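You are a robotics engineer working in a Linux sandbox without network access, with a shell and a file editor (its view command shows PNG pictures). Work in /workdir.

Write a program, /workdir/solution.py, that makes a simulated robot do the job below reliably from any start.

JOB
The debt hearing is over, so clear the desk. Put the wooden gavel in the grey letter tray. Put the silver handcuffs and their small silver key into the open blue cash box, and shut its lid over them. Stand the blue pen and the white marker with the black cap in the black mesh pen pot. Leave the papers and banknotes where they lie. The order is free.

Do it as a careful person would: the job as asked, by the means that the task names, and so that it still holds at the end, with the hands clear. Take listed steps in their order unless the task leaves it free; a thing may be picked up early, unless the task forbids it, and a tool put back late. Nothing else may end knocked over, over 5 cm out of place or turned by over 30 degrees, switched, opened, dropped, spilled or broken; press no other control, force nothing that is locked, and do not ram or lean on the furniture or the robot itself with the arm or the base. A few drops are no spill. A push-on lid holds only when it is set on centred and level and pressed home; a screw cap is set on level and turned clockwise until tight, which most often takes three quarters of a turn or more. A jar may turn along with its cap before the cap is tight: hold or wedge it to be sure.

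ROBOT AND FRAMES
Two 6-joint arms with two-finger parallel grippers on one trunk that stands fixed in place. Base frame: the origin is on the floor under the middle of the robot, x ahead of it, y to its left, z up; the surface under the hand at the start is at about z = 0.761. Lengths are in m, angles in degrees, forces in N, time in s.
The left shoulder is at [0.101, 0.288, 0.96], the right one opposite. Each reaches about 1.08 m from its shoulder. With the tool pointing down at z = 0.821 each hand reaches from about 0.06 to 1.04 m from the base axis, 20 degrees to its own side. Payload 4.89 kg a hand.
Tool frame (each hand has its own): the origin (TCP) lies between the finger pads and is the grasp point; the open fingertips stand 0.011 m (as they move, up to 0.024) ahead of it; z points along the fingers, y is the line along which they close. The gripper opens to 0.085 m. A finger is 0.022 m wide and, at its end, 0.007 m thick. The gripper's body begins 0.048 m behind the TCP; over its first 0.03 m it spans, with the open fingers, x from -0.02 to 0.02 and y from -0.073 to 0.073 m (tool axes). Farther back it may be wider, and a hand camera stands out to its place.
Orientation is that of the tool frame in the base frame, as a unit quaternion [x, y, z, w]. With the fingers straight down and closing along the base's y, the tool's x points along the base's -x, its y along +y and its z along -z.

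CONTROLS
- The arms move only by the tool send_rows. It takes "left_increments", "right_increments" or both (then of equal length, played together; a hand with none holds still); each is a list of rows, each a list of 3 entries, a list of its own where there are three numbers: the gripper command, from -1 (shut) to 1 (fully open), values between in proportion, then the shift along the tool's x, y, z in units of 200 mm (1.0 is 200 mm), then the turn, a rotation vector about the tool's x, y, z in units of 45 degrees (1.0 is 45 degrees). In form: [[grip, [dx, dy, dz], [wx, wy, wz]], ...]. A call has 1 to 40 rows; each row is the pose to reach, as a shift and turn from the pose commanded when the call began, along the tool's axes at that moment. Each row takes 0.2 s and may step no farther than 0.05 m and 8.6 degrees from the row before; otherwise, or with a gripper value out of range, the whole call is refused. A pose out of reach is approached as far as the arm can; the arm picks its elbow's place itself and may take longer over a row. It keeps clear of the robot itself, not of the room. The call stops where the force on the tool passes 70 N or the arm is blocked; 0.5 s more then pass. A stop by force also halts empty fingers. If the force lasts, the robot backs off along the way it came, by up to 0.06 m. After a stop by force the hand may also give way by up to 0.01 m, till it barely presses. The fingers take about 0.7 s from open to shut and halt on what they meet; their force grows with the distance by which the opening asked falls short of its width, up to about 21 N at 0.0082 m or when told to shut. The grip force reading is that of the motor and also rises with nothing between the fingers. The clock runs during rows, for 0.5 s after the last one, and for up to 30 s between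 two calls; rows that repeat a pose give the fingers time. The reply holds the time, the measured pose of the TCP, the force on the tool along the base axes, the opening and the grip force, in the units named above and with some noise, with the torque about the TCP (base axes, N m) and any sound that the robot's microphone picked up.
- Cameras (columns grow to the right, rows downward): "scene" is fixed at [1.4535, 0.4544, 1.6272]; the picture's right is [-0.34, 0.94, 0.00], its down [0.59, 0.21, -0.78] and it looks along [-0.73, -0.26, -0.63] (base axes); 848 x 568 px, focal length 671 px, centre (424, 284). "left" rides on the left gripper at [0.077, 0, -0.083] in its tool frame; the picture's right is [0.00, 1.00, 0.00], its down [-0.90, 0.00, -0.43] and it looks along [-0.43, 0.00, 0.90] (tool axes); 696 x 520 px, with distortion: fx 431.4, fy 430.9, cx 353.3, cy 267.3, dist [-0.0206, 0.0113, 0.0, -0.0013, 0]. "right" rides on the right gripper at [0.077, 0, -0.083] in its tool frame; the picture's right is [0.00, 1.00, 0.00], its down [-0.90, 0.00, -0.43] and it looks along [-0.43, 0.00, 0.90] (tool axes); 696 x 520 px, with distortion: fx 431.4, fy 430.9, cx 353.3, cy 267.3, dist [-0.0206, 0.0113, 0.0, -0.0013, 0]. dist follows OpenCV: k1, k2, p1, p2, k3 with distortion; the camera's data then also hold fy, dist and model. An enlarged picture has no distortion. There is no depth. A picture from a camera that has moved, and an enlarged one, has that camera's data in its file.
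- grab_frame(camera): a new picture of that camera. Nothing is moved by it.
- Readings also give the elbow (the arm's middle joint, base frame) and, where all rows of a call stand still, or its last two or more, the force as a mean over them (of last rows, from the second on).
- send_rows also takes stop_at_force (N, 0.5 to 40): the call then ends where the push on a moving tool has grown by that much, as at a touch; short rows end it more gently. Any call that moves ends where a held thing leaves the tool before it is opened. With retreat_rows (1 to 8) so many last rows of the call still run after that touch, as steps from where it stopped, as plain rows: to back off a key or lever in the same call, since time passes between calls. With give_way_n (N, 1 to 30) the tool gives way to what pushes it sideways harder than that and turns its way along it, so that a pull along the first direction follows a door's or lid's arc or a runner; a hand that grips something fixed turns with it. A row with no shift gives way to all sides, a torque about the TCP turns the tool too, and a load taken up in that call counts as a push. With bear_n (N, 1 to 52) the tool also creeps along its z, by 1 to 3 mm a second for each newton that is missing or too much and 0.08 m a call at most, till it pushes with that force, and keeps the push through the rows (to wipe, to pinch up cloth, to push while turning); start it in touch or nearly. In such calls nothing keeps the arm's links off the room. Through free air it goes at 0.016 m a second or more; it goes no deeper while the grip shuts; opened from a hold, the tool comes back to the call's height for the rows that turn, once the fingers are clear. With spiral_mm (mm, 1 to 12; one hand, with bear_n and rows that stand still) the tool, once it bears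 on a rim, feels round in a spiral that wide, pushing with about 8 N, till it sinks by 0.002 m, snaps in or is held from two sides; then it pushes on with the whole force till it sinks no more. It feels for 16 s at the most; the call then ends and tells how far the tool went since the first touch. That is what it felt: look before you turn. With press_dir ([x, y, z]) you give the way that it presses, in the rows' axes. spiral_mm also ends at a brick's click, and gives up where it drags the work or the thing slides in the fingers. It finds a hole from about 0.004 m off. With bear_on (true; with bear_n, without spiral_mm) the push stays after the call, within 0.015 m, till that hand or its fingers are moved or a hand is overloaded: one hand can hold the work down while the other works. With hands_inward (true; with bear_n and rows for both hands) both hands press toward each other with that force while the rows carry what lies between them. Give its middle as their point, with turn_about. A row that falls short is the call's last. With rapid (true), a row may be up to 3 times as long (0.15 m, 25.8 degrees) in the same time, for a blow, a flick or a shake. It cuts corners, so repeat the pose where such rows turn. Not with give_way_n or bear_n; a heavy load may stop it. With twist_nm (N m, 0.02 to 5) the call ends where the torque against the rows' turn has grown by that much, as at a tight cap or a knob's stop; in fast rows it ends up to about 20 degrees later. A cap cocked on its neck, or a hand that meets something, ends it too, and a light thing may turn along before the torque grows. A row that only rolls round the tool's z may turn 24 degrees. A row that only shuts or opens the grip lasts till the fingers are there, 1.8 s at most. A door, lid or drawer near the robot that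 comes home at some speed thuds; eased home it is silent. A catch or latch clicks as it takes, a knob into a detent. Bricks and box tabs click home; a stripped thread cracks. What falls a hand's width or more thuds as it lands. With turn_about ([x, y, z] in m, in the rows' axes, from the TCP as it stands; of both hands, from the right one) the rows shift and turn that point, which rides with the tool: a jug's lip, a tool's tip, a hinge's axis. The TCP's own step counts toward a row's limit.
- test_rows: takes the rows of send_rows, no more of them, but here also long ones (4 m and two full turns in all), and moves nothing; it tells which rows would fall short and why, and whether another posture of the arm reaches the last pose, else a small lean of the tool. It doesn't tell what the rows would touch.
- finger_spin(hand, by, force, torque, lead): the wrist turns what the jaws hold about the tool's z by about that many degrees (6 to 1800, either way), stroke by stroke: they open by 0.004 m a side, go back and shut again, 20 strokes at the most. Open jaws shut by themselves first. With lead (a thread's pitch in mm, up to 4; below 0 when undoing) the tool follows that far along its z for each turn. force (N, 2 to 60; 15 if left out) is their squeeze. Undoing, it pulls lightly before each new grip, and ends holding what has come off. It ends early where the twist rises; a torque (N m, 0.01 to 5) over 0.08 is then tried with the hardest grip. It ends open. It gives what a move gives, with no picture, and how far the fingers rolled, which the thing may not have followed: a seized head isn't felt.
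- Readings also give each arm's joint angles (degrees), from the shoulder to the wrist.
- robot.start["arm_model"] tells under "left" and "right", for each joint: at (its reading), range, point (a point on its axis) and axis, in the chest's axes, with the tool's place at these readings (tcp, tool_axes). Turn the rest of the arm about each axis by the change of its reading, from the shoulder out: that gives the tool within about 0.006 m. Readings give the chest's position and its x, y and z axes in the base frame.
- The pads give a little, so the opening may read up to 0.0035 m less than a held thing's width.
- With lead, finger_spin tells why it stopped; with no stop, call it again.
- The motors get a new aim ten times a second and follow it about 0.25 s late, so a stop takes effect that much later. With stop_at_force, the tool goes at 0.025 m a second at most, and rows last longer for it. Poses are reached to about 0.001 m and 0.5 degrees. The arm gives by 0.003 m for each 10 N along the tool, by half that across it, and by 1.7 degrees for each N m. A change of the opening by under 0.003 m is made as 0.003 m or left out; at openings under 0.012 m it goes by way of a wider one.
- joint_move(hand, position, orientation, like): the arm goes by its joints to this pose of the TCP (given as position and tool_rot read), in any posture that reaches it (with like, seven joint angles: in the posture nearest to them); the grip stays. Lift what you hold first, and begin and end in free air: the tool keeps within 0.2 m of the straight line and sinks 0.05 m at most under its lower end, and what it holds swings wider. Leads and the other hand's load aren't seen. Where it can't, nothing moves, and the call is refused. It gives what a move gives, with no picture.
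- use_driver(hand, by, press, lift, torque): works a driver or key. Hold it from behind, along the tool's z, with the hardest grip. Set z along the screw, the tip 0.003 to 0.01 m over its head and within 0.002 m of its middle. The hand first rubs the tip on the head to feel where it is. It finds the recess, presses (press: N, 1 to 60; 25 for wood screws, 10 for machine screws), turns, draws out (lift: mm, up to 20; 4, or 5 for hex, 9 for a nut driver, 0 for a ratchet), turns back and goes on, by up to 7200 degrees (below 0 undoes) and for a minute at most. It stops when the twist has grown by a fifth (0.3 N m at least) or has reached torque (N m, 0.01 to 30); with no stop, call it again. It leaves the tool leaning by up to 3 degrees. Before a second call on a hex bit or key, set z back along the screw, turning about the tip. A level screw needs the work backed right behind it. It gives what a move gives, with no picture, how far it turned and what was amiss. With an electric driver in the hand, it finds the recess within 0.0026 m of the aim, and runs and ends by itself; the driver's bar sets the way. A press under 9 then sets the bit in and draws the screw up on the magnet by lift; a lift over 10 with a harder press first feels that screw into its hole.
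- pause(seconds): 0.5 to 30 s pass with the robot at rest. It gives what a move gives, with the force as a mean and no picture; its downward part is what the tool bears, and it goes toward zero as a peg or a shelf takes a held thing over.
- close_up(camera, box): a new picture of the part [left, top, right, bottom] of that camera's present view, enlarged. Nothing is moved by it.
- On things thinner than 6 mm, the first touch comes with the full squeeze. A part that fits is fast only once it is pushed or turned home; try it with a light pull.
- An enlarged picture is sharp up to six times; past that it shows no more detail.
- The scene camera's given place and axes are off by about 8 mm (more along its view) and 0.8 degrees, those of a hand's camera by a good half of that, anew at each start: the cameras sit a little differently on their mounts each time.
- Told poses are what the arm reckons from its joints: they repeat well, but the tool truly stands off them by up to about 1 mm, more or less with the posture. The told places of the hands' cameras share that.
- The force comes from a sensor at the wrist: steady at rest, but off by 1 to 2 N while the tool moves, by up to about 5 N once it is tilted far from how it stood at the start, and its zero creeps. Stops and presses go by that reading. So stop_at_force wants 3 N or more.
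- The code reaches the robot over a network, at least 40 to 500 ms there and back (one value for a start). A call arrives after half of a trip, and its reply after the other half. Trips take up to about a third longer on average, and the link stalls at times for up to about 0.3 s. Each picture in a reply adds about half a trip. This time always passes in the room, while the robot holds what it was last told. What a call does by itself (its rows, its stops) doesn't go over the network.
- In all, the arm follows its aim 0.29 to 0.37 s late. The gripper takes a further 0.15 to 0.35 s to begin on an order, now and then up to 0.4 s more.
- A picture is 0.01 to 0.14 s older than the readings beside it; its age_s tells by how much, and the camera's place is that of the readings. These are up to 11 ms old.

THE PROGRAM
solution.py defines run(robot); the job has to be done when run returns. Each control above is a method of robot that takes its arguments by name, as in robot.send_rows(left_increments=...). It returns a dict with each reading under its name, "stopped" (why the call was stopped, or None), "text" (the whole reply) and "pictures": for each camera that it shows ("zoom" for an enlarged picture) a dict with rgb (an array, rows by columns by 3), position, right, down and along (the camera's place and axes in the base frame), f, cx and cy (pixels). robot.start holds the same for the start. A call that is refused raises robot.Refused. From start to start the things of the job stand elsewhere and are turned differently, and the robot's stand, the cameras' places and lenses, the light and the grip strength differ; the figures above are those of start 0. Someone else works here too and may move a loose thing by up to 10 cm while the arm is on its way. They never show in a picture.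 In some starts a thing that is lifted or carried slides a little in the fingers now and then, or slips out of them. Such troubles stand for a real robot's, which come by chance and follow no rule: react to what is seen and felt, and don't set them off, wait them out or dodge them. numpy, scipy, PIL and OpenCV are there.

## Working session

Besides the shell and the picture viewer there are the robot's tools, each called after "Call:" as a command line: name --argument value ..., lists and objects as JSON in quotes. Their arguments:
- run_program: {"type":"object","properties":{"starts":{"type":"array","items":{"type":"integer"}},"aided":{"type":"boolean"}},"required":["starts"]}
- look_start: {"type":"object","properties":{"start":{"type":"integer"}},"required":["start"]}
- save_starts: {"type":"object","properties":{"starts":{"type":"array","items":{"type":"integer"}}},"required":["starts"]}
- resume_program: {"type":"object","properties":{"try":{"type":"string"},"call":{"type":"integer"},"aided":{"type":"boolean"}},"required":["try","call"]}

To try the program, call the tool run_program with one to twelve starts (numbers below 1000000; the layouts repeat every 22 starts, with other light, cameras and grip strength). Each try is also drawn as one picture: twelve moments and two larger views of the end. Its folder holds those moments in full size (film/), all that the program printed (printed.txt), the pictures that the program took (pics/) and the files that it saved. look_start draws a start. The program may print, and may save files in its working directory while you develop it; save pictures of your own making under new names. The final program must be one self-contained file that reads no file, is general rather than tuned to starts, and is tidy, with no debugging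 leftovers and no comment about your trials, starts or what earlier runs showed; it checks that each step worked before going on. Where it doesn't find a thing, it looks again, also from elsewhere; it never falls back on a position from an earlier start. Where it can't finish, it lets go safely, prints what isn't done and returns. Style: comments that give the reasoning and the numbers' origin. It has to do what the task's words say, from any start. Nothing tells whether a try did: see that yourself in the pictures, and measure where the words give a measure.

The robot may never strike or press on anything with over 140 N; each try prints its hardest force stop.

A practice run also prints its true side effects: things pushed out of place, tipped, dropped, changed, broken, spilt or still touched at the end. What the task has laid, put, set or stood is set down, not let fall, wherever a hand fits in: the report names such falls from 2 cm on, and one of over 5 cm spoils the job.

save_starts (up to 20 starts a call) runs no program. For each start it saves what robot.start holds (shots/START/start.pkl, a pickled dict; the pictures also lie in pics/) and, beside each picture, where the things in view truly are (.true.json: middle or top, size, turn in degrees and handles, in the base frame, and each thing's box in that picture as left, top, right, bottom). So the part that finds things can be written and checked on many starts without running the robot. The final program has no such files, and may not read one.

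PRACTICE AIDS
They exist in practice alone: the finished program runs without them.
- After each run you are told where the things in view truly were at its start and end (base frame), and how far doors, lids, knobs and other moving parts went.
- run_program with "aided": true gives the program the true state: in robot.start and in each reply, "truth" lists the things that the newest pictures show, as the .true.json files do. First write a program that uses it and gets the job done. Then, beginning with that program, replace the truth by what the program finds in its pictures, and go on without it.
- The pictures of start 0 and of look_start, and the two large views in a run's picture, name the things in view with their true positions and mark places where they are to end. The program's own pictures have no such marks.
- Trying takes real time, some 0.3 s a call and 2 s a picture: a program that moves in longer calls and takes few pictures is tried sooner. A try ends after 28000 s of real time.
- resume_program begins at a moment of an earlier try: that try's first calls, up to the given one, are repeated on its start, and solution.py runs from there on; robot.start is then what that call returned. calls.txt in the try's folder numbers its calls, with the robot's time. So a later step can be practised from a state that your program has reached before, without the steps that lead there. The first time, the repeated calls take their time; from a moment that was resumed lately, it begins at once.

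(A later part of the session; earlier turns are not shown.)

```bash
cd /workdir/dev && cat p3b_job.py
```

```text
# ---------------------------------------------------------------------------
# Moving one hand at a time
# ---------------------------------------------------------------------------

def cheapest(options, complaint):
    """The option, a tuple that begins with its cost, that costs least."""
    best = min(options, key=lambda option: option[0], default=[np.inf])
    if not np.isfinite(best[0]):
        raise Setback(complaint)
    return best


class Mover:
    TOUCH = 4.0  # N; just above the force sensor's wander in motion

    def __init__(self, robot):
        self.robot, self.arms = robot, Arms(robot)
        self.room = Room(0.761)  # the desk's height as told, until it is measured
        self.hand = "left"
        self.load = None  # balls round what the hand holds, in the tool frame

    @property
    def tool(self):
        return self.arms.pose(self.hand)

    @property
    def opening(self):
        return self.arms.opening(self.hand)

    def switch_to(self, hand):
        self.hand = hand
        self.room.set_idle_arm(OTHER[hand], self.arms.pose(OTHER[hand]))

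    def park(self, hand):
        self.switch_to(hand)
        if apart(self.tool, self.room.parking(hand))[0] > 0.02:
            self.go(self.room.parking(hand))

    def use(self, hand):
        """Work with this hand from now on, with the other one out of the way."""
        self.park(OTHER[hand])
        self.switch_to(hand)

    def each_hand(self, hands=SIDE):
        """For planning: each hand in turn, as if the other one were parked."""
        for hand in hands:
            self.room.set_idle_arm(OTHER[hand], self.room.parking(OTHER[hand]))
            yield hand
        self.switch_to(self.hand)

    def strain(self, hand, poses, opening, load=None, skip=()):
        """For each pose a cost that grows near obstacles and joint limits; inf if impossible."""
        gaps = self.room.clearance(hand, poses, opening, load, skip)
        _, _, elbow, _, bend, roll = np.abs(posture(hand, poses)[0].T)
        cost = (3 * ramp(gaps, 0.035, 0) ** 2 + ramp(elbow, 40, 14) + ramp(elbow, 140, 156)
                + ramp(bend, 35, 62) + 0.5 * ramp(roll, 130, 171))
        return np.where(gaps > 0.002, cost, np.inf)

    def effort(self, poses):
        """A small cost for each pose that grows with how far the joints have to turn."""
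        return np.abs(posture(self.hand, poses)[0] - posture(self.hand, self.tool)[0]).max(1) / 200

    def move(self, *legs, speed=0.05, **options):
        stopped = self.arms.follow(self.hand, legs, speed, **options)
        if stopped:
            raise Setback(stopped)

    def go(self, *poses, skip=(), spare=()):
        """Travel to the first of the poses to which there is a clear way."""
        routes = (legs for pose in poses
                  for legs in self.room.routes(self.hand, self.tool, pose, self.opening, self.load, skip, spare))
        legs = next((legs for legs in routes if self.arms.reaches(self.hand, np.concatenate(legs))), None)
        if legs is None:
            raise Setback("there is no clear way for the arm")
        self.move(*legs, speed=Arms.FAST if self.load is None else 0.14)
        way, angle = apart(self.tool, legs[-1][-1])
        if way > 0.008 or angle > 4:
            raise Setback("the hand fell short of its goal")

    def feel(self, path, force=TOUCH, speed=0.024):
        """Move gently along the path; tells whether the tool touched something."""
        stopped = self.arms.follow(self.hand, [path], speed, stop_at_force=force)
        if stopped and "force" not in stopped:
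            raise Setback(stopped)
        return bool(stopped)

    def rise(self, height):
        self.move([raised(self.hand, self.tool, self.tool[2, 3] + height)])

    def open_to(self, opening):
        if opening != self.arms.asked[self.hand]:
            self.arms.grip(self.hand, opening)


# ---------------------------------------------------------------------------
# Looking
# ---------------------------------------------------------------------------

def camera_at(point, distance, way, lean, spin):
    """The tool pose from which the camera looks at a point, slanting by `lean` toward `way`."""
    return (shift(*point) @ turn(Z, way) @ turn(Y, -lean) @ turn(Z, spin) @ shift(z=distance)
            @ DOWN @ turn(Z, 90) @ inverse(CAMERA))


class Observer(Mover):
    # Views that together cover one arm's half of the desk: x, y, distance, way, lean, spin.
    SURVEY = [(0.40, 0.50, 0.52, 0, 0, 30), (0.42, 0.15, 0.52, -30, 0, 0), (0.55, -0.12, 0.5, -40, 20, 30),
              (0.88, 0.03, 0.44, -25, 22, 120), (0.78, 0.45, 0.48, 0, 10, 90)]
    HINT = 0.7  # a match that scores this much is worth a closer look

    def __init__(self, robot):
        super().__init__(robot)
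        self.mounts = {camera: np.eye(4) for camera in (*SIDE, "scene")}
        self.overview = []
        self.looks = collections.defaultdict(list)  # for each thing, the views aimed at it so far
        self.matches = {}  # where each thing is; the handcuffs have a match for each cuff
        self.scene_errors = {}  # from each container's pose to where the scene camera puts it

    def place(self, name):
        return self.matches[name][0].pose

    def middle(self, name):
        return np.mean([match.pose[:3, 3] for match in self.matches[name]], 0)

    def note(self, name, *matches):
        self.matches[name] = matches
        self.room.blocks.update(blocks_of(name, matches[0].pose))

    def container_at(self, point):
        for name, half in (("cash box", BOX_HALF), ("letter tray", TRAY_HALF)):
            if name in self.matches and (np.abs(carry(inverse(self.place(name)), point))[:2] < half).all():
                return name
        return None

    def level(self, name, point):
        """The height of what the thing would lie on at this point."""
        return self.room.desk + (FLOOR if name in HOMES and self.container_at(point) else 0)

    def snap(self, camera):
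        picture = self.robot.grab_frame(camera=camera)["pictures"][camera]
        return View(camera, picture, self.mounts, self.opening)

    def survey(self):
        """Views of the whole desk. Each survey takes them from slightly other places."""
        views, offset = [], 0.04 * np.sin(np.array([1, 2]) * len(self.overview))
        for hand, side in SIDE.items():
            self.use(hand)
            self.open_to(0)  # shut fingers hide least
            for x, y, distance, way, lean, spin in self.SURVEY:
                point = (x + offset[0], side * (y + offset[1]), self.room.desk)
                with contextlib.suppress(Setback):
                    self.go(camera_at(point, distance, side * way, lean, side * spin))
                    views.append(self.snap(hand))
        self.overview += views
        return views

    def get_bearings(self):
        """Calibrate the cameras, measure the desk's height and get a first place for each thing."""
        start = {camera: View(camera, picture, self.mounts, FULL_OPENING)
                 for camera, picture in self.robot.start["pictures"].items()}
        views = [start[hand] for hand in SIDE] + self.survey()
        self.room.desk = calibrate(views, self.mounts, self.room.desk)
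        for name in SHAPES:
            for match in find(name, views, self.room.desk)[:1]:
                self.note(name, match)
        for name in CONTAINERS:
            if name not in self.matches or self.matches[name][0].score < 1:
                self.locate(name)
            for match in find(name, [start["scene"]], self.room.desk, self.middle(name), 0.05)[:1]:
                self.scene_errors[name] = match.pose @ inverse(self.place(name))
        return True

    def look(self, name, point, distance):
        """One more view of a point, from a side that the last ones did not have, so that
        the arm's shadow and the glare fall elsewhere. The point is put 10 degrees above the
        picture's middle, well clear of the fingers."""
        ways = {hand: np.linalg.norm((point - shoulder(hand))[:2]) for hand in SIDE}
        self.use(self.hand if 0.35 < ways[self.hand] < 0.75 else min(ways, key=ways.get))
        aim = CAMERA @ turn(X, -10) @ inverse(CAMERA)
        poses = np.array([camera_at(point, distance * far, way, lean, spin - way) @ aim
                          for far in (1, 1.3, 1.7) for lean in (0, 18, 34)
                          for way in range(0, 360 if lean else 1, 45) for spin in range(0, 360, 30)])
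        cameras = poses @ CAMERA
        eyes = cameras[:, :3, 3]
        sight_lines = np.dstack([np.linspace(point, eyes, 30, axis=1)[:, 2:], np.zeros((len(eyes), 28))])
        cost = (self.strain(self.hand, poses, self.opening) + self.effort(poses)
                + 9 * (self.room.clearance(self.hand, poses, self.opening) < 0.04)
                + 9 * (self.room.headroom(poses, 0) < 0)
                + 4 * ramp(self.room.gap(sight_lines, (name, *PENS)), 0.02, 0)
                + np.linalg.norm(eyes - point - distance * Z, axis=1) / distance)
        for view in self.looks[name][-3:]:
            cost += 2 * ramp(np.linalg.norm(eyes - view.pose[:3, 3], axis=1), 0.5 * distance, 0)
            cost += 0.6 * ramp(cameras[:, :3, 0] @ view.pose[:3, 0], 0.5, 1)
        self.go(*(poses[i] for i in np.argsort(cost)[:12] if np.isfinite(cost[i])))
        self.open_to(0)
        self.looks[name].append(self.snap(self.hand))

    def sight(self, name, point):
        """Look closely round a point until two views from different sides agree on the thing."""
        distance = SHAPES[name][0].view_distance
        point = np.r_[point[:2], self.room.desk]
        self.look(name, point, distance)
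        for _ in range(3):
            self.look(name, point, distance)
            matches = find(name, self.looks[name][-2:], self.level(name, point), point)
            if not matches or matches[0].score < 0.9:
                continue
            matches = with_other_cuff(matches) if name == "handcuffs" else matches[:1]
            aimed_at, point = point, np.mean([match.pose[:3, 3] for match in matches], 0)
            if matches[0].score >= 1 and np.linalg.norm(point - aimed_at) < distance / 5:
                self.note(name, *matches)
                return True
        return False

    def leads(self, name):
        """Where to look for a thing: where it last was, round there, and then anywhere."""
        def hints(matches):
            points = []
            for match in matches:
                if match.score > self.HINT and all(apart(match.pose, shift(*point))[0] > 0.06 for point in points):
                    points.append(match.pose[:3, 3])
            return points[:3]

        if name in self.matches:
            last = np.r_[self.middle(name)[:2], self.room.desk]
            yield last
            for _ in range(2):
                self.look(name, last, 0.44)
            yield from hints(find(name, self.looks[name][-2:], self.room.desk, last, 0.32))
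        yield from hints(find(name, self.survey(), self.room.desk))

    def locate(self, name):
        if not any(self.sight(name, point) for point in self.leads(name)):
            raise Setback(f"no sign of the {name} on the desk")

    def is_home(self, name):
        """Look for a thing, wherever it is, and tell whether it is in its container."""
        if name in PENS:
            self.locate("pen pot")
            match = find_standing(name, self.looks["pen pot"][-2:], self.place("pen pot"))
            if match.score >= 1 and np.linalg.norm(self.middle(name) - self.middle("pen pot")) < 0.2:
                self.note(name, match)
                return True
        self.locate(name)
        ends = [carry(match.pose, HANDLING[name][match.form].load[end, :3])
                for match in self.matches[name] for end in (0, -1)]
        return all(self.container_at(point) == HOMES[name] for point in ends)

    def containers_moved(self):
        """A loaded hand's camera is half blind, so the scene camera tells whether someone has
        shifted a container. One that the arm merely hides is not seen anywhere else."""
        views, moved = [self.snap("scene")], False
        for name, error in self.scene_errors.items():
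            expected = error @ self.place(name)
            score = score_at(name, self.matches[name][0]._replace(pose=expected), views)
            for match in find(name, views, self.room.desk, expected[:3, 3], 0.11)[:1]:
                if match.score > max(1.1, score + 0.3):
                    self.note(name, match._replace(pose=inverse(error) @ match.pose))
                    moved = True
        return moved

    def untidiness(self, points):
        """0 where the surveys saw nothing but bare wood within 4 cm, up to 1 elsewhere."""
        grid = Grid(DESK_LOW, DESK_HIGH, BARE_DESK.step)
        maps = BARE_DESK.evidence(self.overview, grid, self.room.desk)
        untidy = blur(np.abs(maps["edge", 0]) + 0.3 * (1 - maps["wood", 0]), 2)
        untidy = cv2.dilate(untidy, np.ones((21, 21), np.uint8))
        cells = (points - grid.low) / grid.step
        return ndimage.map_coordinates(untidy, [cells[..., 1], cells[..., 0]], order=1, cval=1)


# ---------------------------------------------------------------------------
# The job
# ---------------------------------------------------------------------------

class Hold:
    """One way to take a thing as it lies."""

    def __init__(self, name, hand, match, grip):
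        self.name, self.hand, self.match, self.grip = name, hand, match, grip
        self.handling = HANDLING[name][match.form]
        self.tool = match.pose @ grip.pose
        # A pen may go in either end first; its frame is turned so that +x is the foot.
        self.in_hand = turn(Z, 180) @ grip.pose if name in PENS and grip.pose[0, 3] > 0 else grip.pose


class Job(Observer):
    ATTEMPTS = 10
    HAND_OVER = 10.0  # the cost of passing a thing to the other hand; any direct way costs less

    def __init__(self, robot):
        super().__init__(robot)
        self.mishaps = []  # tool poses at which taking or setting down failed

    def mistrust(self, poses):
        """For each pose a cost that steers the next attempt away from those that failed."""
        poses = np.reshape(poses, (-1, 4, 4))
        return sum((np.linalg.norm(poses[:, :3, 3] - mishap[:3, 3], axis=1) < 0.025)
                   * (0.5 + (np.abs(poses - mishap).max((1, 2)) < 0.1)) for mishap in self.mishaps)

    # Planning ---------------------------------------------------------------

    def way_costs(self, hold, ways):
        """How hard each way of setting down is; `ways` holds the thing's poses along each."""
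        gaps = self.room.gap(moved_balls(ways.reshape(-1, 4, 4), hold.handling.load), (hold.name, HOMES[hold.name]))
        costs = self.strain(hold.hand, ways @ hold.in_hand, hold.grip.opening, skip=(hold.name,))
        costs = (costs + 3 * ramp(gaps, 0.008, -0.005)).reshape(len(ways), -1)
        return (costs.max(1) + costs.mean(1) + self.mistrust(ways[:, -1] @ hold.in_hand)
                + 3 * np.linalg.norm((ways[:, 0] - hold.match.pose)[:, :2, 3], axis=1))

    def best_berth(self, hold):
        """The cost and the thing's poses of the easiest way into its container."""
        berths = hold.handling.berths
        ways = self.place(HOMES[hold.name]) @ np.array([berth.way for berth in berths])
        costs = self.way_costs(hold, ways) + [berth.cost for berth in berths]
        return costs.min(), ways[costs.argmin()]

    def best_lift(self, hold):
        """The cost and the tool poses of lifting a thing off the desk. To follow the chain's
        arc at the end of its reach, the hand may turn about the eye of the cuff that it holds."""
        others = [match for match in self.matches[hold.name] if match is not hold.match]
        if not others:
            return 0, [shift(z=0.19 if hold.name == "handcuffs" else HOVER) @ hold.tool]
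        eye = carry(hold.match.pose, CUFFS[hold.match.form].eye * X)
        points = carry(others[0].pose, chain_arc(CUFFS[others[0].form]))
        options = []
        for spin in (0, -40, 40, -80, 80, -120, 120):
            path = [shift(*point) @ turn(Z, spin * min(1, step / 3)) @ shift(*-eye) @ hold.tool
                    for step, point in enumerate([*points, points[-1] + 0.03 * Z])]
            strain = self.strain(hold.hand, path, 0)
            options.append((np.minimum(strain, 6).mean() + abs(spin) / 200, [shift(z=0.012) @ hold.tool, *path]))
        return min(options, key=lambda option: option[0])

    def holds(self, name, matches, hands=SIDE):
        """Each possible hold with its cost, which counts both ends of the trip."""
        for hand in self.each_hand(hands):
            for match in matches:
                for grip in HANDLING[name][match.form].grips:
                    hold = Hold(name, hand, match, grip)
                    cost = np.max(self.mistrust(hold.tool) + self.strain(
                        hand, [hold.tool, shift(z=HOVER) @ hold.tool], grip.opening, skip=(name,)))
                    if np.isfinite(cost):
                        cost += min(self.best_berth(hold)[0], self.HAND_OVER)
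                        yield cost + grip.cost + 3 * ramp(match.score, 1.1, 0.85), hold

    # Taking -----------------------------------------------------------------

    def check_held(self, hold):
        if self.opening < 0.001 or abs(self.opening - hold.grip.width) > 0.007:
            raise Setback(f"the fingers stand {self.opening:.4f} m apart, so they do not hold it properly")

    def take(self, hold):
        name, grip = hold.name, hold.grip
        self.use(hold.hand)
        self.open_to(grip.opening)
        self.go(shift(z=HOVER) @ hold.tool, skip=(name,))
        # The hand's own shadow can hide the thing, so a second try at the same spot goes by feel.
        first_try = not np.any(self.mistrust(hold.tool))
        self.mishaps.append(hold.tool)
        if self.containers_moved() or first_try and score_at(name, hold.match, [self.snap(self.hand)]) < 0.55:
            raise Setback("things are no longer where they were seen")
        self.move([shift(z=HOVER - 0.01) @ hold.tool])
        if name == "gavel":
            if self.feel([hold.tool]):
                raise Setback("the fingers met something beside the handle")
        else:
            if self.feel([shift(z=0.005) @ hold.tool]) or not self.feel([shift(z=-0.01) @ hold.tool], speed=0.008):
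                raise Setback("the fingers did not come down on the desk beside it")
            # The fingertips advance as they shut; the key is too thin for any more room under them.
            self.rise(tip_reach(grip.width) - tip_reach(grip.opening) + (0 if name == "key" else 0.0005))
        if grip.width > 0.012:  # met at speed, a light thing squirts out from under the pads
            self.open_to(grip.width + 0.002)
            self.open_to(grip.width - 0.0011)
        self.open_to(0)
        self.check_held(hold)
        self.load = moved_balls(inverse(grip.pose)[None], hold.handling.load)[0]
        self.room.blocks.pop(name, None)
        self.move([within_reach(self.hand, pose) for pose in self.best_lift(hold)[1]])
        self.check_held(hold)
        self.mishaps.pop()

    def draw_clear(self, name):
        """Slide a thing that lies too near a wall for the open hand out under one fingertip."""
        match = self.matches[name][0]
        handling, options = HANDLING[name][match.form], []
        if self.room.gap(moved_balls(match.pose[None], handling.load), (name,)) > 0.06:
            raise Setback("neither hand can reach it")
        for hand in self.each_hand():
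            for end, way, pitch, flip in itertools.product((0, -1), range(0, 360, 30), (25, 40), FLIPS):
                spot = carry(match.pose @ handling.grips[end].pose, tip_reach(0) * Z)
                tool, pull = shift(*spot) @ turn(Z, way) @ pinch(0, pitch, flip, 0), shift(*carry(turn(Z, way), 0.05 * X))
                room = self.room.gap(moved_balls((pull @ match.pose)[None], handling.load), (name,))[0]
                path = [shift(z=HOVER) @ tool, tool, pull @ tool]
                cost = np.max(self.strain(hand, path, 0, skip=(name,)) + self.mistrust(tool))
                options.append((cost + 6 * ramp(room, 0.06, 0), hand, tool, pull))
        _, hand, tool, pull = cheapest(options, "neither hand can get at it")
        self.use(hand)
        self.open_to(0)
        self.go(shift(z=HOVER) @ tool, skip=(name,))
        self.mishaps.append(tool)
        if self.feel([shift(z=-0.012) @ tool], speed=0.012):
            self.move([pull @ self.tool], speed=0.02, bear_n=self.TOUCH, press_dir=(-self.tool[2, :3]).tolist())
            self.note(name, match._replace(pose=pull @ match.pose))
        self.rise(HOVER)

    # Setting down -----------------------------------------------------------

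    def set_down(self, hold, way):
        """Lower the thing along its way, from the first pose on, until it rests; then let go."""
        poses = way @ hold.in_hand
        self.check_held(hold)
        # The handcuffs take their own 2.4 N off the hand as they land; the pot is easily tipped.
        force = self.TOUCH + (2 if hold.name == "handcuffs" else -1)
        if not self.feel([*poses[1:-1], shift(z=0.008) @ poses[-1]], force):
            self.feel([shift(z=-0.015) @ poses[-1]], self.TOUCH - 1, speed=0.008)
        if self.tool[2, 3] - poses[-1, 2, 3] > 0.018:  # let go from there, it would fall
            self.mishaps.append(poses[-1])
            self.rise(max(poses[0, 2, 3] - self.tool[2, 3], 0.02))
            raise Setback("it met something on the way down")
        self.open_to(self.opening + 0.014)
        self.load = None
        self.note(hold.name, hold.match._replace(pose=way[-1]))
        back = self.tool @ shift(z=-0.025)
        self.move([back, within_reach(self.hand, shift(z=0.045) @ back)])

    def put(self, hold):
        """Bring the held thing into its container; tells whether this hand can reach that."""
        spare = {"lid", *CONTAINERS} - {HOMES[hold.name]} | {"cash box"}
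        for _ in range(3):
            cost, way = self.best_berth(hold)
            if not np.isfinite(cost):
                return False
            try:
                self.go(way[0] @ hold.in_hand, spare=spare)
                if not self.containers_moved():
                    self.set_down(hold, way)
                    return True
            except Setback:
                if self.load is None or self.opening < 0.001:
                    raise
                self.mishaps.append(way[-1] @ hold.in_hand)
        return False

    def lay_aside(self, hold):
        """Set the held thing down on bare wood, if possible where the other hand can go on with it."""
        spots = np.array([shift(x, y, self.room.desk) @ turn(Z, yaw) for x in np.arange(0.35, 0.86, 0.04)
                          for y in np.arange(-0.24, 0.25, 0.04) for yaw in range(0, 360, 30)])
        ways = spots[:, None] @ np.array(hold.handling.laying)
        footprints = np.hstack([moved_balls(ways[:, end], hold.handling.load) for end in (0, -1)])
        footprints[..., 2] = self.room.desk
        costs = (self.way_costs(hold, ways[:, [0, -1]]) + 10 * self.untidiness(footprints[..., :2]).max(1)
                 + 9 * ramp(self.room.gap(footprints), 0.07, 0.02))
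        options = []
        for i in np.argsort(costs)[:200:5]:
            onward = self.holds(hold.name, [hold.match._replace(pose=spots[i])], [OTHER[self.hand]])
            options.append((costs[i] + min((cost for cost, _ in onward), default=2 * self.HAND_OVER), ways[i]))
        way = cheapest(options, "there is no bare spot to lay it on")[1]
        self.go(way[0] @ hold.in_hand)
        self.set_down(hold, way)

    def clear_away(self, name):
        """Tells whether the thing is in its container; if it is not, brings it a step nearer."""
        if self.is_home(name):
            return True
        holds = [(cost + self.best_lift(hold)[0], hold) for cost, hold in self.holds(name, self.matches[name])]
        if not holds:
            self.draw_clear(name)
            return False
        hold = cheapest(holds, "neither hand can take it")[1]
        try:
            self.take(hold)
            if not self.put(hold):
                self.lay_aside(hold)
        finally:
            if self.load is not None:  # the search for a thing that slipped out begins under the hand
                self.matches[name] = [hold.match._replace(pose=shift(*self.tool[:2, 3], self.room.desk))]
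        return False

    # The lid ----------------------------------------------------------------

    def swing_lid(self):
        options = []
        for hand in self.each_hand():
            for along, tilt, slant, flip in itertools.product((-0.09, -0.04, 0.04, 0.09), (55, 45, 35),
                                                              (0, -20, 20, -40, 40), FLIPS):
                path = lid_path(self.place("cash box"), along, tilt, slant, flip)
                cost = np.max(self.strain(hand, path, LID_GAP, skip=("cash box", "lid")) + self.mistrust(path[1]))
                options.append((cost + abs(along) * 5 + (55 - tilt) / 20 + abs(slant) / 40, hand, path))
        _, hand, path = cheapest(options, "neither hand can follow it")
        self.mishaps.append(path[1])
        self.use(hand)
        self.open_to(LID_GAP)
        self.go(path[0])
        if self.containers_moved() or self.feel(path[1:2]):
            raise Setback("its edge is not where it was seen")
        self.move(path[2:-1], speed=0.06)
        self.move(path[-1:], speed=0.015)
        self.rise(0.07)

    def shut_lid(self):
        """Swing the lid down if it stands open, then feel whether it lies at its shut height."""
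        clicks = self.arms.clicks
        if self.sight("cash box", self.middle("cash box")):
            self.swing_lid()
        box = self.place("cash box")
        self.scene_errors.pop("cash box", None)
        self.room.blocks["lid"] += blocks_of("shut lid", box)["lid"]
        self.open_to(0)
        # Just behind the catch, and clear of the carrying handle.
        poses = np.array([box @ shift(0, -0.062, BOX_TOP) @ turn(Z, yaw) @ pinch(0, pitch, flip, 0)
                          for yaw in range(0, 360, 30) for pitch in (0, 20) for flip in FLIPS])
        costs = self.strain(self.hand, shift(z=0.03) @ poses, 0) + self.effort(poses) + lean_of(poses) / 40
        top = poses[np.argmin(costs)]
        self.go(shift(z=0.03) @ top)
        if not self.feel([shift(z=-0.01) @ top], speed=0.012) or self.tool[2, 3] - top[2, 3] > 0.012:
            raise Setback("it does not lie on the rim")
        # A catch takes up to 40 N; one that has clicked already is only tried lightly.
        self.feel([shift(z=-0.02) @ top], 10 if self.arms.clicks > clicks else 40, speed=0.006)
        height = self.tool[2, 3] - top[2, 3]
        self.rise(0.05)
        if height > 0.003:
            raise Setback(f"it stays {height:.3f} m open")
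        self.room.blocks.update(blocks_of("shut lid", box))
        return True

    # Keeping at it ----------------------------------------------------------

    def let_go(self):
        """Free the hand after a setback. What it still holds is first lowered until it rests."""
        if self.load is not None and self.opening > 0.001:
            with contextlib.suppress(Setback):
                self.feel([shift(z=self.room.desk - self.tool[2, 3]) @ self.tool], self.TOUCH + 2)
        self.load = None
        if self.arms.asked[self.hand] == 0 and self.opening > 0.001:
            self.open_to(self.opening + 0.014)
        if self.tool[2, 3] < self.room.desk + 0.25:
            self.rise(0.06)

    def persist(self, subject, step, *arguments):
        """Repeat a step until it tells that it is done."""
        for _ in range(self.ATTEMPTS):
            try:
                if step(*arguments):
                    return True
            except (Setback, self.robot.Refused) as setback:
                print(f"{subject}: {setback}")
                with contextlib.suppress(Setback, self.robot.Refused):
                    self.let_go()
        return False

    def work(self):
        """Gives what is left undone. The gavel goes first, which makes room round the handcuffs,
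        and the pens last, because in the pot they stand in the arms' way."""
        if not self.persist("survey", self.get_bearings):
            return ["nothing was moved, because the desk could not be made out"]
        undone = {}
        for name in ("gavel", "key", "handcuffs", "lid", "pen", "marker"):
            if name != "lid":
                if not self.persist(name, self.clear_away, name):
                    undone[name] = f"the {name} could not be seen in the {HOMES[name]}"
            elif "key" in undone or "handcuffs" in undone or not self.persist(name, self.shut_lid):
                undone[name] = "the cash box is not shut"
        for hand in (self.hand, OTHER[self.hand]):
            with contextlib.suppress(Setback):
                self.park(hand)
        return list(undone.values())


def run(robot):
    undone = Job(robot).work()
    print("Not done: " + "; ".join(undone) if undone else "The desk is cleared.")
```

```bash
cd /workdir/dev && cat p1_arm.py
```

```text
import collections
import contextlib
import itertools

import cv2
import numpy as np
from scipy import ndimage, optimize
from scipy.spatial.distance import cdist
from scipy.spatial.transform import Rotation

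X, Y, Z = np.eye(3)
SIDE = {"left": 1, "right": -1}
OTHER = {"left": "right", "right": "left"}
DESK_LOW, DESK_HIGH = (0.17, -0.95), (1.2, 0.85)  # corners of the part of the desk within reach


class Setback(Exception):
    """A step did not work out; the message says what was seen or felt."""


# ---------------------------------------------------------------------------
# Poses: 4 x 4 matrices; lengths in m, angles in degrees
# ---------------------------------------------------------------------------

def unit(v):
    v = np.asarray(v, float)
    return v / np.maximum(np.linalg.norm(v, axis=-1, keepdims=True), 1e-12)


def frame(axes, origin):
    pose = np.eye(4)
    pose[:3, :3], pose[:3, 3] = axes, origin
    return pose


def shift(x=0.0, y=0.0, z=0.0):
    return frame(np.eye(3), (x, y, z))


def turn(axis, degrees):
    return frame(cv2.Rodrigues(unit(axis) * np.radians(degrees))[0], 0.0)


def inverse(pose):
    return frame(pose[:3, :3].T, -pose[:3, :3].T @ pose[:3, 3])


def carry(pose, points):
    """Points given in the frame `pose`, as seen from outside it."""
    return np.asarray(points, float) @ pose[:3, :3].T + pose[:3, 3]


def heading(v):
    return float(np.degrees(np.arctan2(v[1], v[0])))


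def wrap(degrees, period=360.0):
    return (degrees + period / 2) % period - period / 2


def apart(a, b):
    """Distance and angle between two poses."""
    cosine = (np.trace(a[:3, :3].T @ b[:3, :3]) - 1) / 2
    return np.linalg.norm(a[:3, 3] - b[:3, 3]), np.degrees(np.arccos(np.clip(cosine, -1, 1)))


def blend(a, b, share):
    step = Rotation.from_matrix(a[:3, :3].T @ b[:3, :3]).as_rotvec() * share
    return frame(a[:3, :3] @ cv2.Rodrigues(step)[0], a[:3, 3] + share * (b[:3, 3] - a[:3, 3]))


def lean_of(pose):
    """How far the fingers point away from straight down."""
    return np.degrees(np.arccos(np.clip(-pose[..., 2, 2], -1, 1)))


DOWN = turn(Y, 180)  # fingers down, closing along y, camera on the -x side


# ---------------------------------------------------------------------------
# Arm and hand model
# ---------------------------------------------------------------------------

# Link lengths and the sideways offset of the wrist, worked out from the joint
# axes in robot.start["arm_model"]. The two arms mirror each other.
SHOULDER = np.array([0.06, 0.42, 0.96])
UPPER_ARM, FOREARM, WRIST_OFFSET, WRIST_LINK, WRIST_TO_TCP = 0.425, 0.392, 0.134, 0.100, 0.242
FULL_OPENING = 0.085
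# Camera on the hand, from the data sheet; its axes are picture right, down, along.
CAMERA = shift(0.077, 0, -0.083) @ turn(Y, -25.5) @ turn(Z, 90)


def shoulder(hand):
    return SHOULDER * (1, SIDE[hand], 1)


def tip_reach(opening):
    """How far the fingertips stand ahead of the TCP. They swing on an arc whose
    0.057 m radius gives the data sheet's 0.011 m when open and 0.024 m when shut."""
    return np.sqrt(0.057 ** 2 - (opening / 2 - 0.0055) ** 2) - 0.0325


def posture(hand, poses):
    """Inverse kinematics for the elbow-up posture that the arms start in.

    Gives for each pose the angles (swing, shoulder, elbow, pitch of the wrist
    link, sideways bend, roll), whether they are comfortably within the joints'
    ranges, and balls (x, y, z, radius) that cover the arm.
    """
    poses = np.reshape(poses, (-1, 4, 4))
    side, base = SIDE[hand], shoulder(hand)
    tool_x, tool_z = poses[:, :3, 0], poses[:, :3, 2]
    wrist = poses[:, :3, 3] - WRIST_TO_TCP * tool_z - base
    spread = np.maximum(np.hypot(wrist[:, 0], wrist[:, 1]), WRIST_OFFSET)
    swing = np.arctan2(wrist[:, 1], wrist[:, 0]) + side * np.arcsin(WRIST_OFFSET / spread)
    out = np.stack([np.cos(swing), np.sin(swing), 0 * swing], 1)
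    across = np.cross(Z, out)
    link = unit(np.cross(tool_z, across))
    pitch = wrap(np.degrees(np.arctan2((link * out).sum(1), link[:, 2])) - 90) + 90
    bend = np.degrees(np.arcsin(np.clip((tool_z * across).sum(1), -1, 1)))
    roll = np.degrees(np.arctan2((np.cross(tool_x, link) * tool_z).sum(1), -(link * tool_x).sum(1)))
    knuckle = wrist - WRIST_LINK * link
    far, high = (knuckle * out).sum(1), knuckle[:, 2]
    cosine = (far ** 2 + high ** 2 - UPPER_ARM ** 2 - FOREARM ** 2) / (2 * UPPER_ARM * FOREARM)
    fold = np.arccos(np.clip(cosine, -1, 1))
    tip = np.arctan2(far, high) - np.arctan2(FOREARM * np.sin(fold), UPPER_ARM + FOREARM * np.cos(fold))
    angles = np.stack([*np.degrees([swing, tip, fold]), pitch, bend, roll], 1)

    # Besides the joints' ends, these bounds keep off the stretched elbow and the
    # straight wrist (both singular) and keep the hand from folding onto the forearm.
    first_wrist_joint = 90 + angles[:, 1] + angles[:, 2] - pitch
    good = ((angles[:, 2] > 14) & (angles[:, 2] < 156) & (angles[:, 1] > -50) & (spread > 0.2)
            & (np.abs(bend) < 62) & (np.abs(roll) < 171) & (np.abs(angles[:, 0]) < 100)
            & (first_wrist_joint > -30) & (first_wrist_joint < 188))

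    elbow = UPPER_ARM * (np.sin(tip)[:, None] * out + np.cos(tip)[:, None] * Z)
    inward = -side * WRIST_OFFSET * across
    links = [(inward, inward, 1, 0.08),  # the shoulder's housing, which swings out over the desk
             (inward + 0.2 * elbow, inward + elbow, 6, 0.07),
             (elbow, knuckle - inward, 8, 0.052),
             (knuckle - 1.2 * inward, knuckle, 4, 0.052),
             (knuckle - 0.025 * link, wrist, 3, 0.052),
             (wrist - 0.025 * tool_z, wrist + 0.09 * tool_z, 4, 0.05)]
    balls = [np.c_[base + a + share * (b - a), np.full(len(poses), radius)]
             for a, b, count, radius in links for share in np.linspace(0, 1, count)]
    return angles, good, np.stack(balls, 1)


def tool_axes(angles):
    swing, _, _, pitch, bend, roll = angles
    return (turn(Z, swing) @ turn(Y, pitch - 90) @ turn(X, bend) @ DOWN @ turn(Z, roll))[:3, :3]


def hand_balls(opening):
    """Balls in the tool frame that cover fingers, knuckles, body and camera."""
    half, tip = opening / 2, tip_reach(opening)
    balls = [(0, 0, -0.07, 0.026), (0, 0, -0.112, 0.042),
             (0.05, 0, -0.105, 0.022), (0.082, 0, -0.094, 0.03), (-0.048, 0, -0.105, 0.026)]
    for side in (-1, 1):
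        balls += [(-0.006, side * (half + 0.0035), tip - 0.005, 0.007),
                  (0.006, side * (half + 0.0035), tip - 0.005, 0.007),
                  (0, side * (half + 0.004), tip - 0.018, 0.012),
                  (0, side * (half + 0.006), tip - 0.033, 0.013),
                  (0, side * (half + 0.014), tip - 0.052, 0.019),
                  (0, side * (half / 2 + 0.032), -0.066, 0.022),
                  (0, side * 0.042, -0.092, 0.024)]
    return np.array(balls)


def glide(hand, start, end):
    """Poses from start to end. The wrist swings round the shoulder, which a straight line
    might pass too closely, and its angles are blended, so that the hand turns the way that
    its joints allow."""
    first, last = posture(hand, [start, end])[0]
    wrists = [(carry(pose, -WRIST_TO_TCP * Z) - shoulder(hand)) @ (1, 1j, 0) for pose in (start, end)]
    count = int(max(apart(start, end)[0] / 0.02, np.abs(last - first).max() / 5)) + 1
    path = []
    for share in np.arange(1, count) / count:
        mix = np.array([1 - share, share])
        wrist = mix @ np.abs(wrists) * np.exp(1j * mix @ np.angle(wrists))
        axes = tool_axes(mix @ [first, last])
        x, y, _ = shoulder(hand) + (wrist.real, wrist.imag, 0) + WRIST_TO_TCP * axes[:, 2]
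        path.append(frame(axes, (x, y, mix @ [start[2, 3], end[2, 3]])))
    return path + [end]


def moved_balls(poses, balls):
    """Balls given in a moving frame, at each of its poses."""
    centres = np.einsum("nij,kj->nki", poses[:, :3, :3], balls[:, :3]) + poses[:, None, :3, 3]
    return np.dstack([centres, np.tile(balls[:, 3], (len(poses), 1))])


CLUTTER = 0.045  # twice the height of the clips, pens and sound block that lie about


class Room:
    """What an arm keeps clear of: the desk top, named blocks on it, and the other arm,
    which the robot does not avoid by itself."""

    def __init__(self, desk):
        self.desk = desk
        self.blocks = {}  # name: [(pose of the middle, half sizes), ...]
        self.idle_arm = None

    def set_idle_arm(self, hand, pose):
        housing = [(*shoulder(hand), 0.1), (*(shoulder(hand) - 0.11 * Z), 0.09)]
        self.idle_arm = np.vstack([housing, posture(hand, pose)[2][0],
                                   moved_balls(pose[None], hand_balls(FULL_OPENING))[0]])

    def parking(self, hand):
        """High up and swung out to the arm's own side, as far as the open lid lets its shoulder."""
        poses = [shift(*shoulder(hand)) @ turn(Z, way * SIDE[hand]) @ shift(0.39, 0, 0.34 - way / 700) @ DOWN
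                 for way in range(3, 74, 10)]
        free = np.cumprod(self.gap(posture(hand, poses[1:])[2]) > 0.03).sum()
        return poses[free if "lid" in self.blocks else 0]

    def gap(self, balls, skip=()):
        """Smallest gap to the blocks for each set of balls (the last two axes of `balls`)."""
        gaps = np.ones(balls.shape[:-1])
        for name, blocks in self.blocks.items():
            for pose, half in blocks if name not in skip else ():
                over = np.abs(carry(inverse(pose), balls[..., :3])) - half
                gaps = np.minimum(gaps, np.linalg.norm(np.maximum(over, 0), axis=-1))
        return (gaps - balls[..., 3]).min(-1)

    def clearance(self, hand, poses, opening, load=None, skip=()):
        """Free room round arm, hand and load at each pose; -1 where out of reach.
        Fingers and load are meant to come down to the desk, so it counts for neither."""
        poses = np.reshape(poses, (-1, 4, 4))
        _, good, arm = posture(hand, poses)
        arm[..., 3] += 0.01  # the arm's covers are only estimated
        local = hand_balls(opening)
        tool = moved_balls(poses, local if load is None else np.vstack([local, load]))
        bulky = np.hstack([arm, tool[:, np.flatnonzero(local[:, 3] > 0.015)]])
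        every = np.hstack([arm, tool])
        to_idle = cdist(every[..., :3].reshape(-1, 3), self.idle_arm[:, :3]) - self.idle_arm[:, 3]
        gaps = np.minimum.reduce([self.gap(arm), self.gap(tool, skip),
                                  (bulky[..., 2] - bulky[..., 3]).min(1) - self.desk,
                                  (to_idle.min(1).reshape(len(poses), -1) - every[..., 3]).min(1) - 0.02])
        return np.where(good, gaps, -1.0)

    def headroom(self, poses, opening, load=None):
        """How far hand and load are above the small things that lie about on the desk."""
        balls = moved_balls(poses, np.vstack([hand_balls(opening), *([] if load is None else load)]))
        return (balls[..., 2] - balls[..., 3]).min(1) - self.desk - CLUTTER

    def is_clear(self, hand, path, margin, opening, load, skip):
        """At its ends a path is as tight as they are; it has to climb out of them steeply."""
        gaps, headroom = self.clearance(hand, path, opening, load, skip), self.headroom(path, opening, load)
        ways = cdist(path[[0, -1], :2, 3], path[:, :2, 3])
        at_ends = gaps[[0, -1], None]
        least_gaps = (np.minimum(at_ends - 0.004, 0.6 * at_ends) + 0.2 * ways).min(0).clip(-0.05, margin)
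        least_headroom = (headroom[[0, -1], None] - 0.02 + ways).min(0).clip(None, 0.01)
        return (gaps >= least_gaps)[1:].all() and (headroom >= least_headroom).all()

    def overflight(self, path, load, names):
        """Length of the way on which the load, if it slipped, could land on these blocks."""
        balls = moved_balls(path, load)
        balls[..., 2] = self.desk + 0.02
        gaps = self.gap(balls, set(self.blocks) - set(names))
        return np.linalg.norm(np.diff(path[:, :3, 3], axis=0), axis=1) @ np.clip(1.5 - gaps[1:] / 0.06, 0, 1)

    def routes(self, hand, start, end, opening, load=None, skip=(), spare=()):
        """Clear ways, best first, as legs up, across and down. The middle leg may bow to either
        side. Low ways are preferred, and with a load those that pass beside the blocks named
        in `spare`, so that a slip does little harm."""
        lowest, found = min(start[2, 3], end[2, 3]), []
        aside = np.cross(Z, end[:3, 3] - start[:3, 3])
        for margin, bow in itertools.product((0.035, 0.018), (0, -0.2, 0.2, -0.4, 0.4)):
            for height in np.arange(lowest, max(lowest, self.desk + 0.56) + 0.01, 0.02):
                up, over = raised(hand, start, height), raised(hand, end, height)
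                across = glide(hand, up, over)
                shares = np.arange(1, len(across) + 1) / len(across)
                legs = [glide(hand, start, up) if up is not start else [],
                        [shift(*(aside * bow * np.sin(np.pi * share))) @ pose for share, pose in zip(shares, across)],
                        glide(hand, over, end) if over is not end else []]
                path = np.array([start, *itertools.chain(*legs)])
                if self.is_clear(hand, path, margin, opening, load, skip):
                    cost = height + abs(bow) / 3 - 20 * margin
                    if load is not None:
                        cost += 2 * self.overflight(path, load, spare)
                    found.append((cost, [leg for leg in legs if leg]))
                    break
            if found and load is None:
                break
        return [legs for _, legs in sorted(found, key=lambda option: option[0])]


def within_reach(hand, pose):
    """The pose drawn toward the shoulder as far as reach demands."""
    inward = unit((shoulder(hand) - pose[:3, 3]) * (1, 1, 0))
    options = [shift(*(inward * pull)) @ pose for pull in np.arange(0, 0.25, 0.01)]
    return options[int(np.argmax(posture(hand, options)[1]))]


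def raised(hand, pose, height):
    return pose if height <= pose[2, 3] else within_reach(hand, shift(z=height - pose[2, 3]) @ pose)


# ---------------------------------------------------------------------------
# Driving the arms
# ---------------------------------------------------------------------------

class Arms:
    """Turns lists of poses into rows and keeps the latest readings."""

    ROW_TIME, MOST_ROWS = 0.2, 40
    FAST = 0.22  # m/s; a row may step 0.05 m, that is 0.25 m/s
    METRES_PER_DEGREE = 0.05 / 8.6  # the two row limits, to weigh turns against shifts

    def __init__(self, robot):
        self.robot = robot
        self.readings = robot.start
        self.asked = {hand: self.opening(hand) for hand in SIDE}
        self.clicks = 0

    def pose(self, hand):
        axes = Rotation.from_quat(self.readings[hand + "_tool_rot"]).as_matrix()
        return frame(axes, self.readings[hand + "_position"])

    def opening(self, hand):
        return min(self.readings[hand + "_gripper_width"], FULL_OPENING)

    def rows(self, hand, poses):
        grip = float(np.clip(2 * self.asked[hand] / FULL_OPENING - 1, -1, 1))
        rows, before = [], np.zeros(3)
        for step in inverse(self.pose(hand)) @ np.array(poses):
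            vector = Rotation.from_matrix(step[:3, :3]).as_rotvec(degrees=True)
            if np.linalg.norm(vector - before) > 180:  # past a half turn, keep counting the same way
                vector -= 360 * unit(vector)
            rows.append([grip, (step[:3, 3] / 0.2).tolist(), (vector / 45).tolist()])
            before = vector
        return {hand + "_increments": rows}

    def send(self, hand, poses, **options):
        """Play one pose a row. Gives the reason if the robot stopped on the way."""
        while len(poses):
            count = len(list(itertools.takewhile(lambda pose: apart(poses[0], pose)[1] < 150,
                                                 poses[:self.MOST_ROWS])))
            self.readings = self.robot.send_rows(**self.rows(hand, poses[:count]), **options)
            self.clicks += "click" in str(self.readings.get("heard"))
            if self.readings["stopped"]:
                return self.readings["stopped"]
            poses = poses[count:]
        return None

    def paced(self, path, speed):
        """One pose a row along the path, easing in and out so that nothing held is flung."""
        steps = [max(way, angle * self.METRES_PER_DEGREE, 1e-6)
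                 for way, angle in map(apart, path, path[1:])]
        marks = np.r_[0, np.cumsum(steps)]
        ease = 3 if speed > 0.06 else 1
        count = int(marks[-1] / (speed * self.ROW_TIME)) + ease
        pace = np.minimum(np.minimum(np.arange(count), np.arange(count)[::-1]) + 1, ease)
        places = np.interp(np.cumsum(pace) / pace.sum() * marks[-1], marks, np.arange(len(path)))
        indices = np.minimum(places.astype(int), len(path) - 2)
        return [blend(path[i], path[i + 1], place - i) for i, place in zip(indices, places)]

    def follow(self, hand, legs, speed=FAST, **options):
        """Move along the legs, slowing between them because the lagging arm cuts corners."""
        poses = [self.pose(hand)]
        for leg in legs:
            poses += self.paced([poses[-1], *leg], speed)
        return self.send(hand, poses[1:], **options)

    def reaches(self, hand, path):
        """Ask the robot, which also knows its own body, whether it can follow the path."""
        picks = np.unique(np.linspace(0, len(path) - 1, 24).astype(int))
        reply = self.robot.test_rows(**self.rows(hand, [path[i] for i in picks]))
        return "fall short" not in reply["text"]

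    def grip(self, hand, opening):
        self.asked[hand] = opening
        return self.send(hand, [self.pose(hand)] * 2)
```

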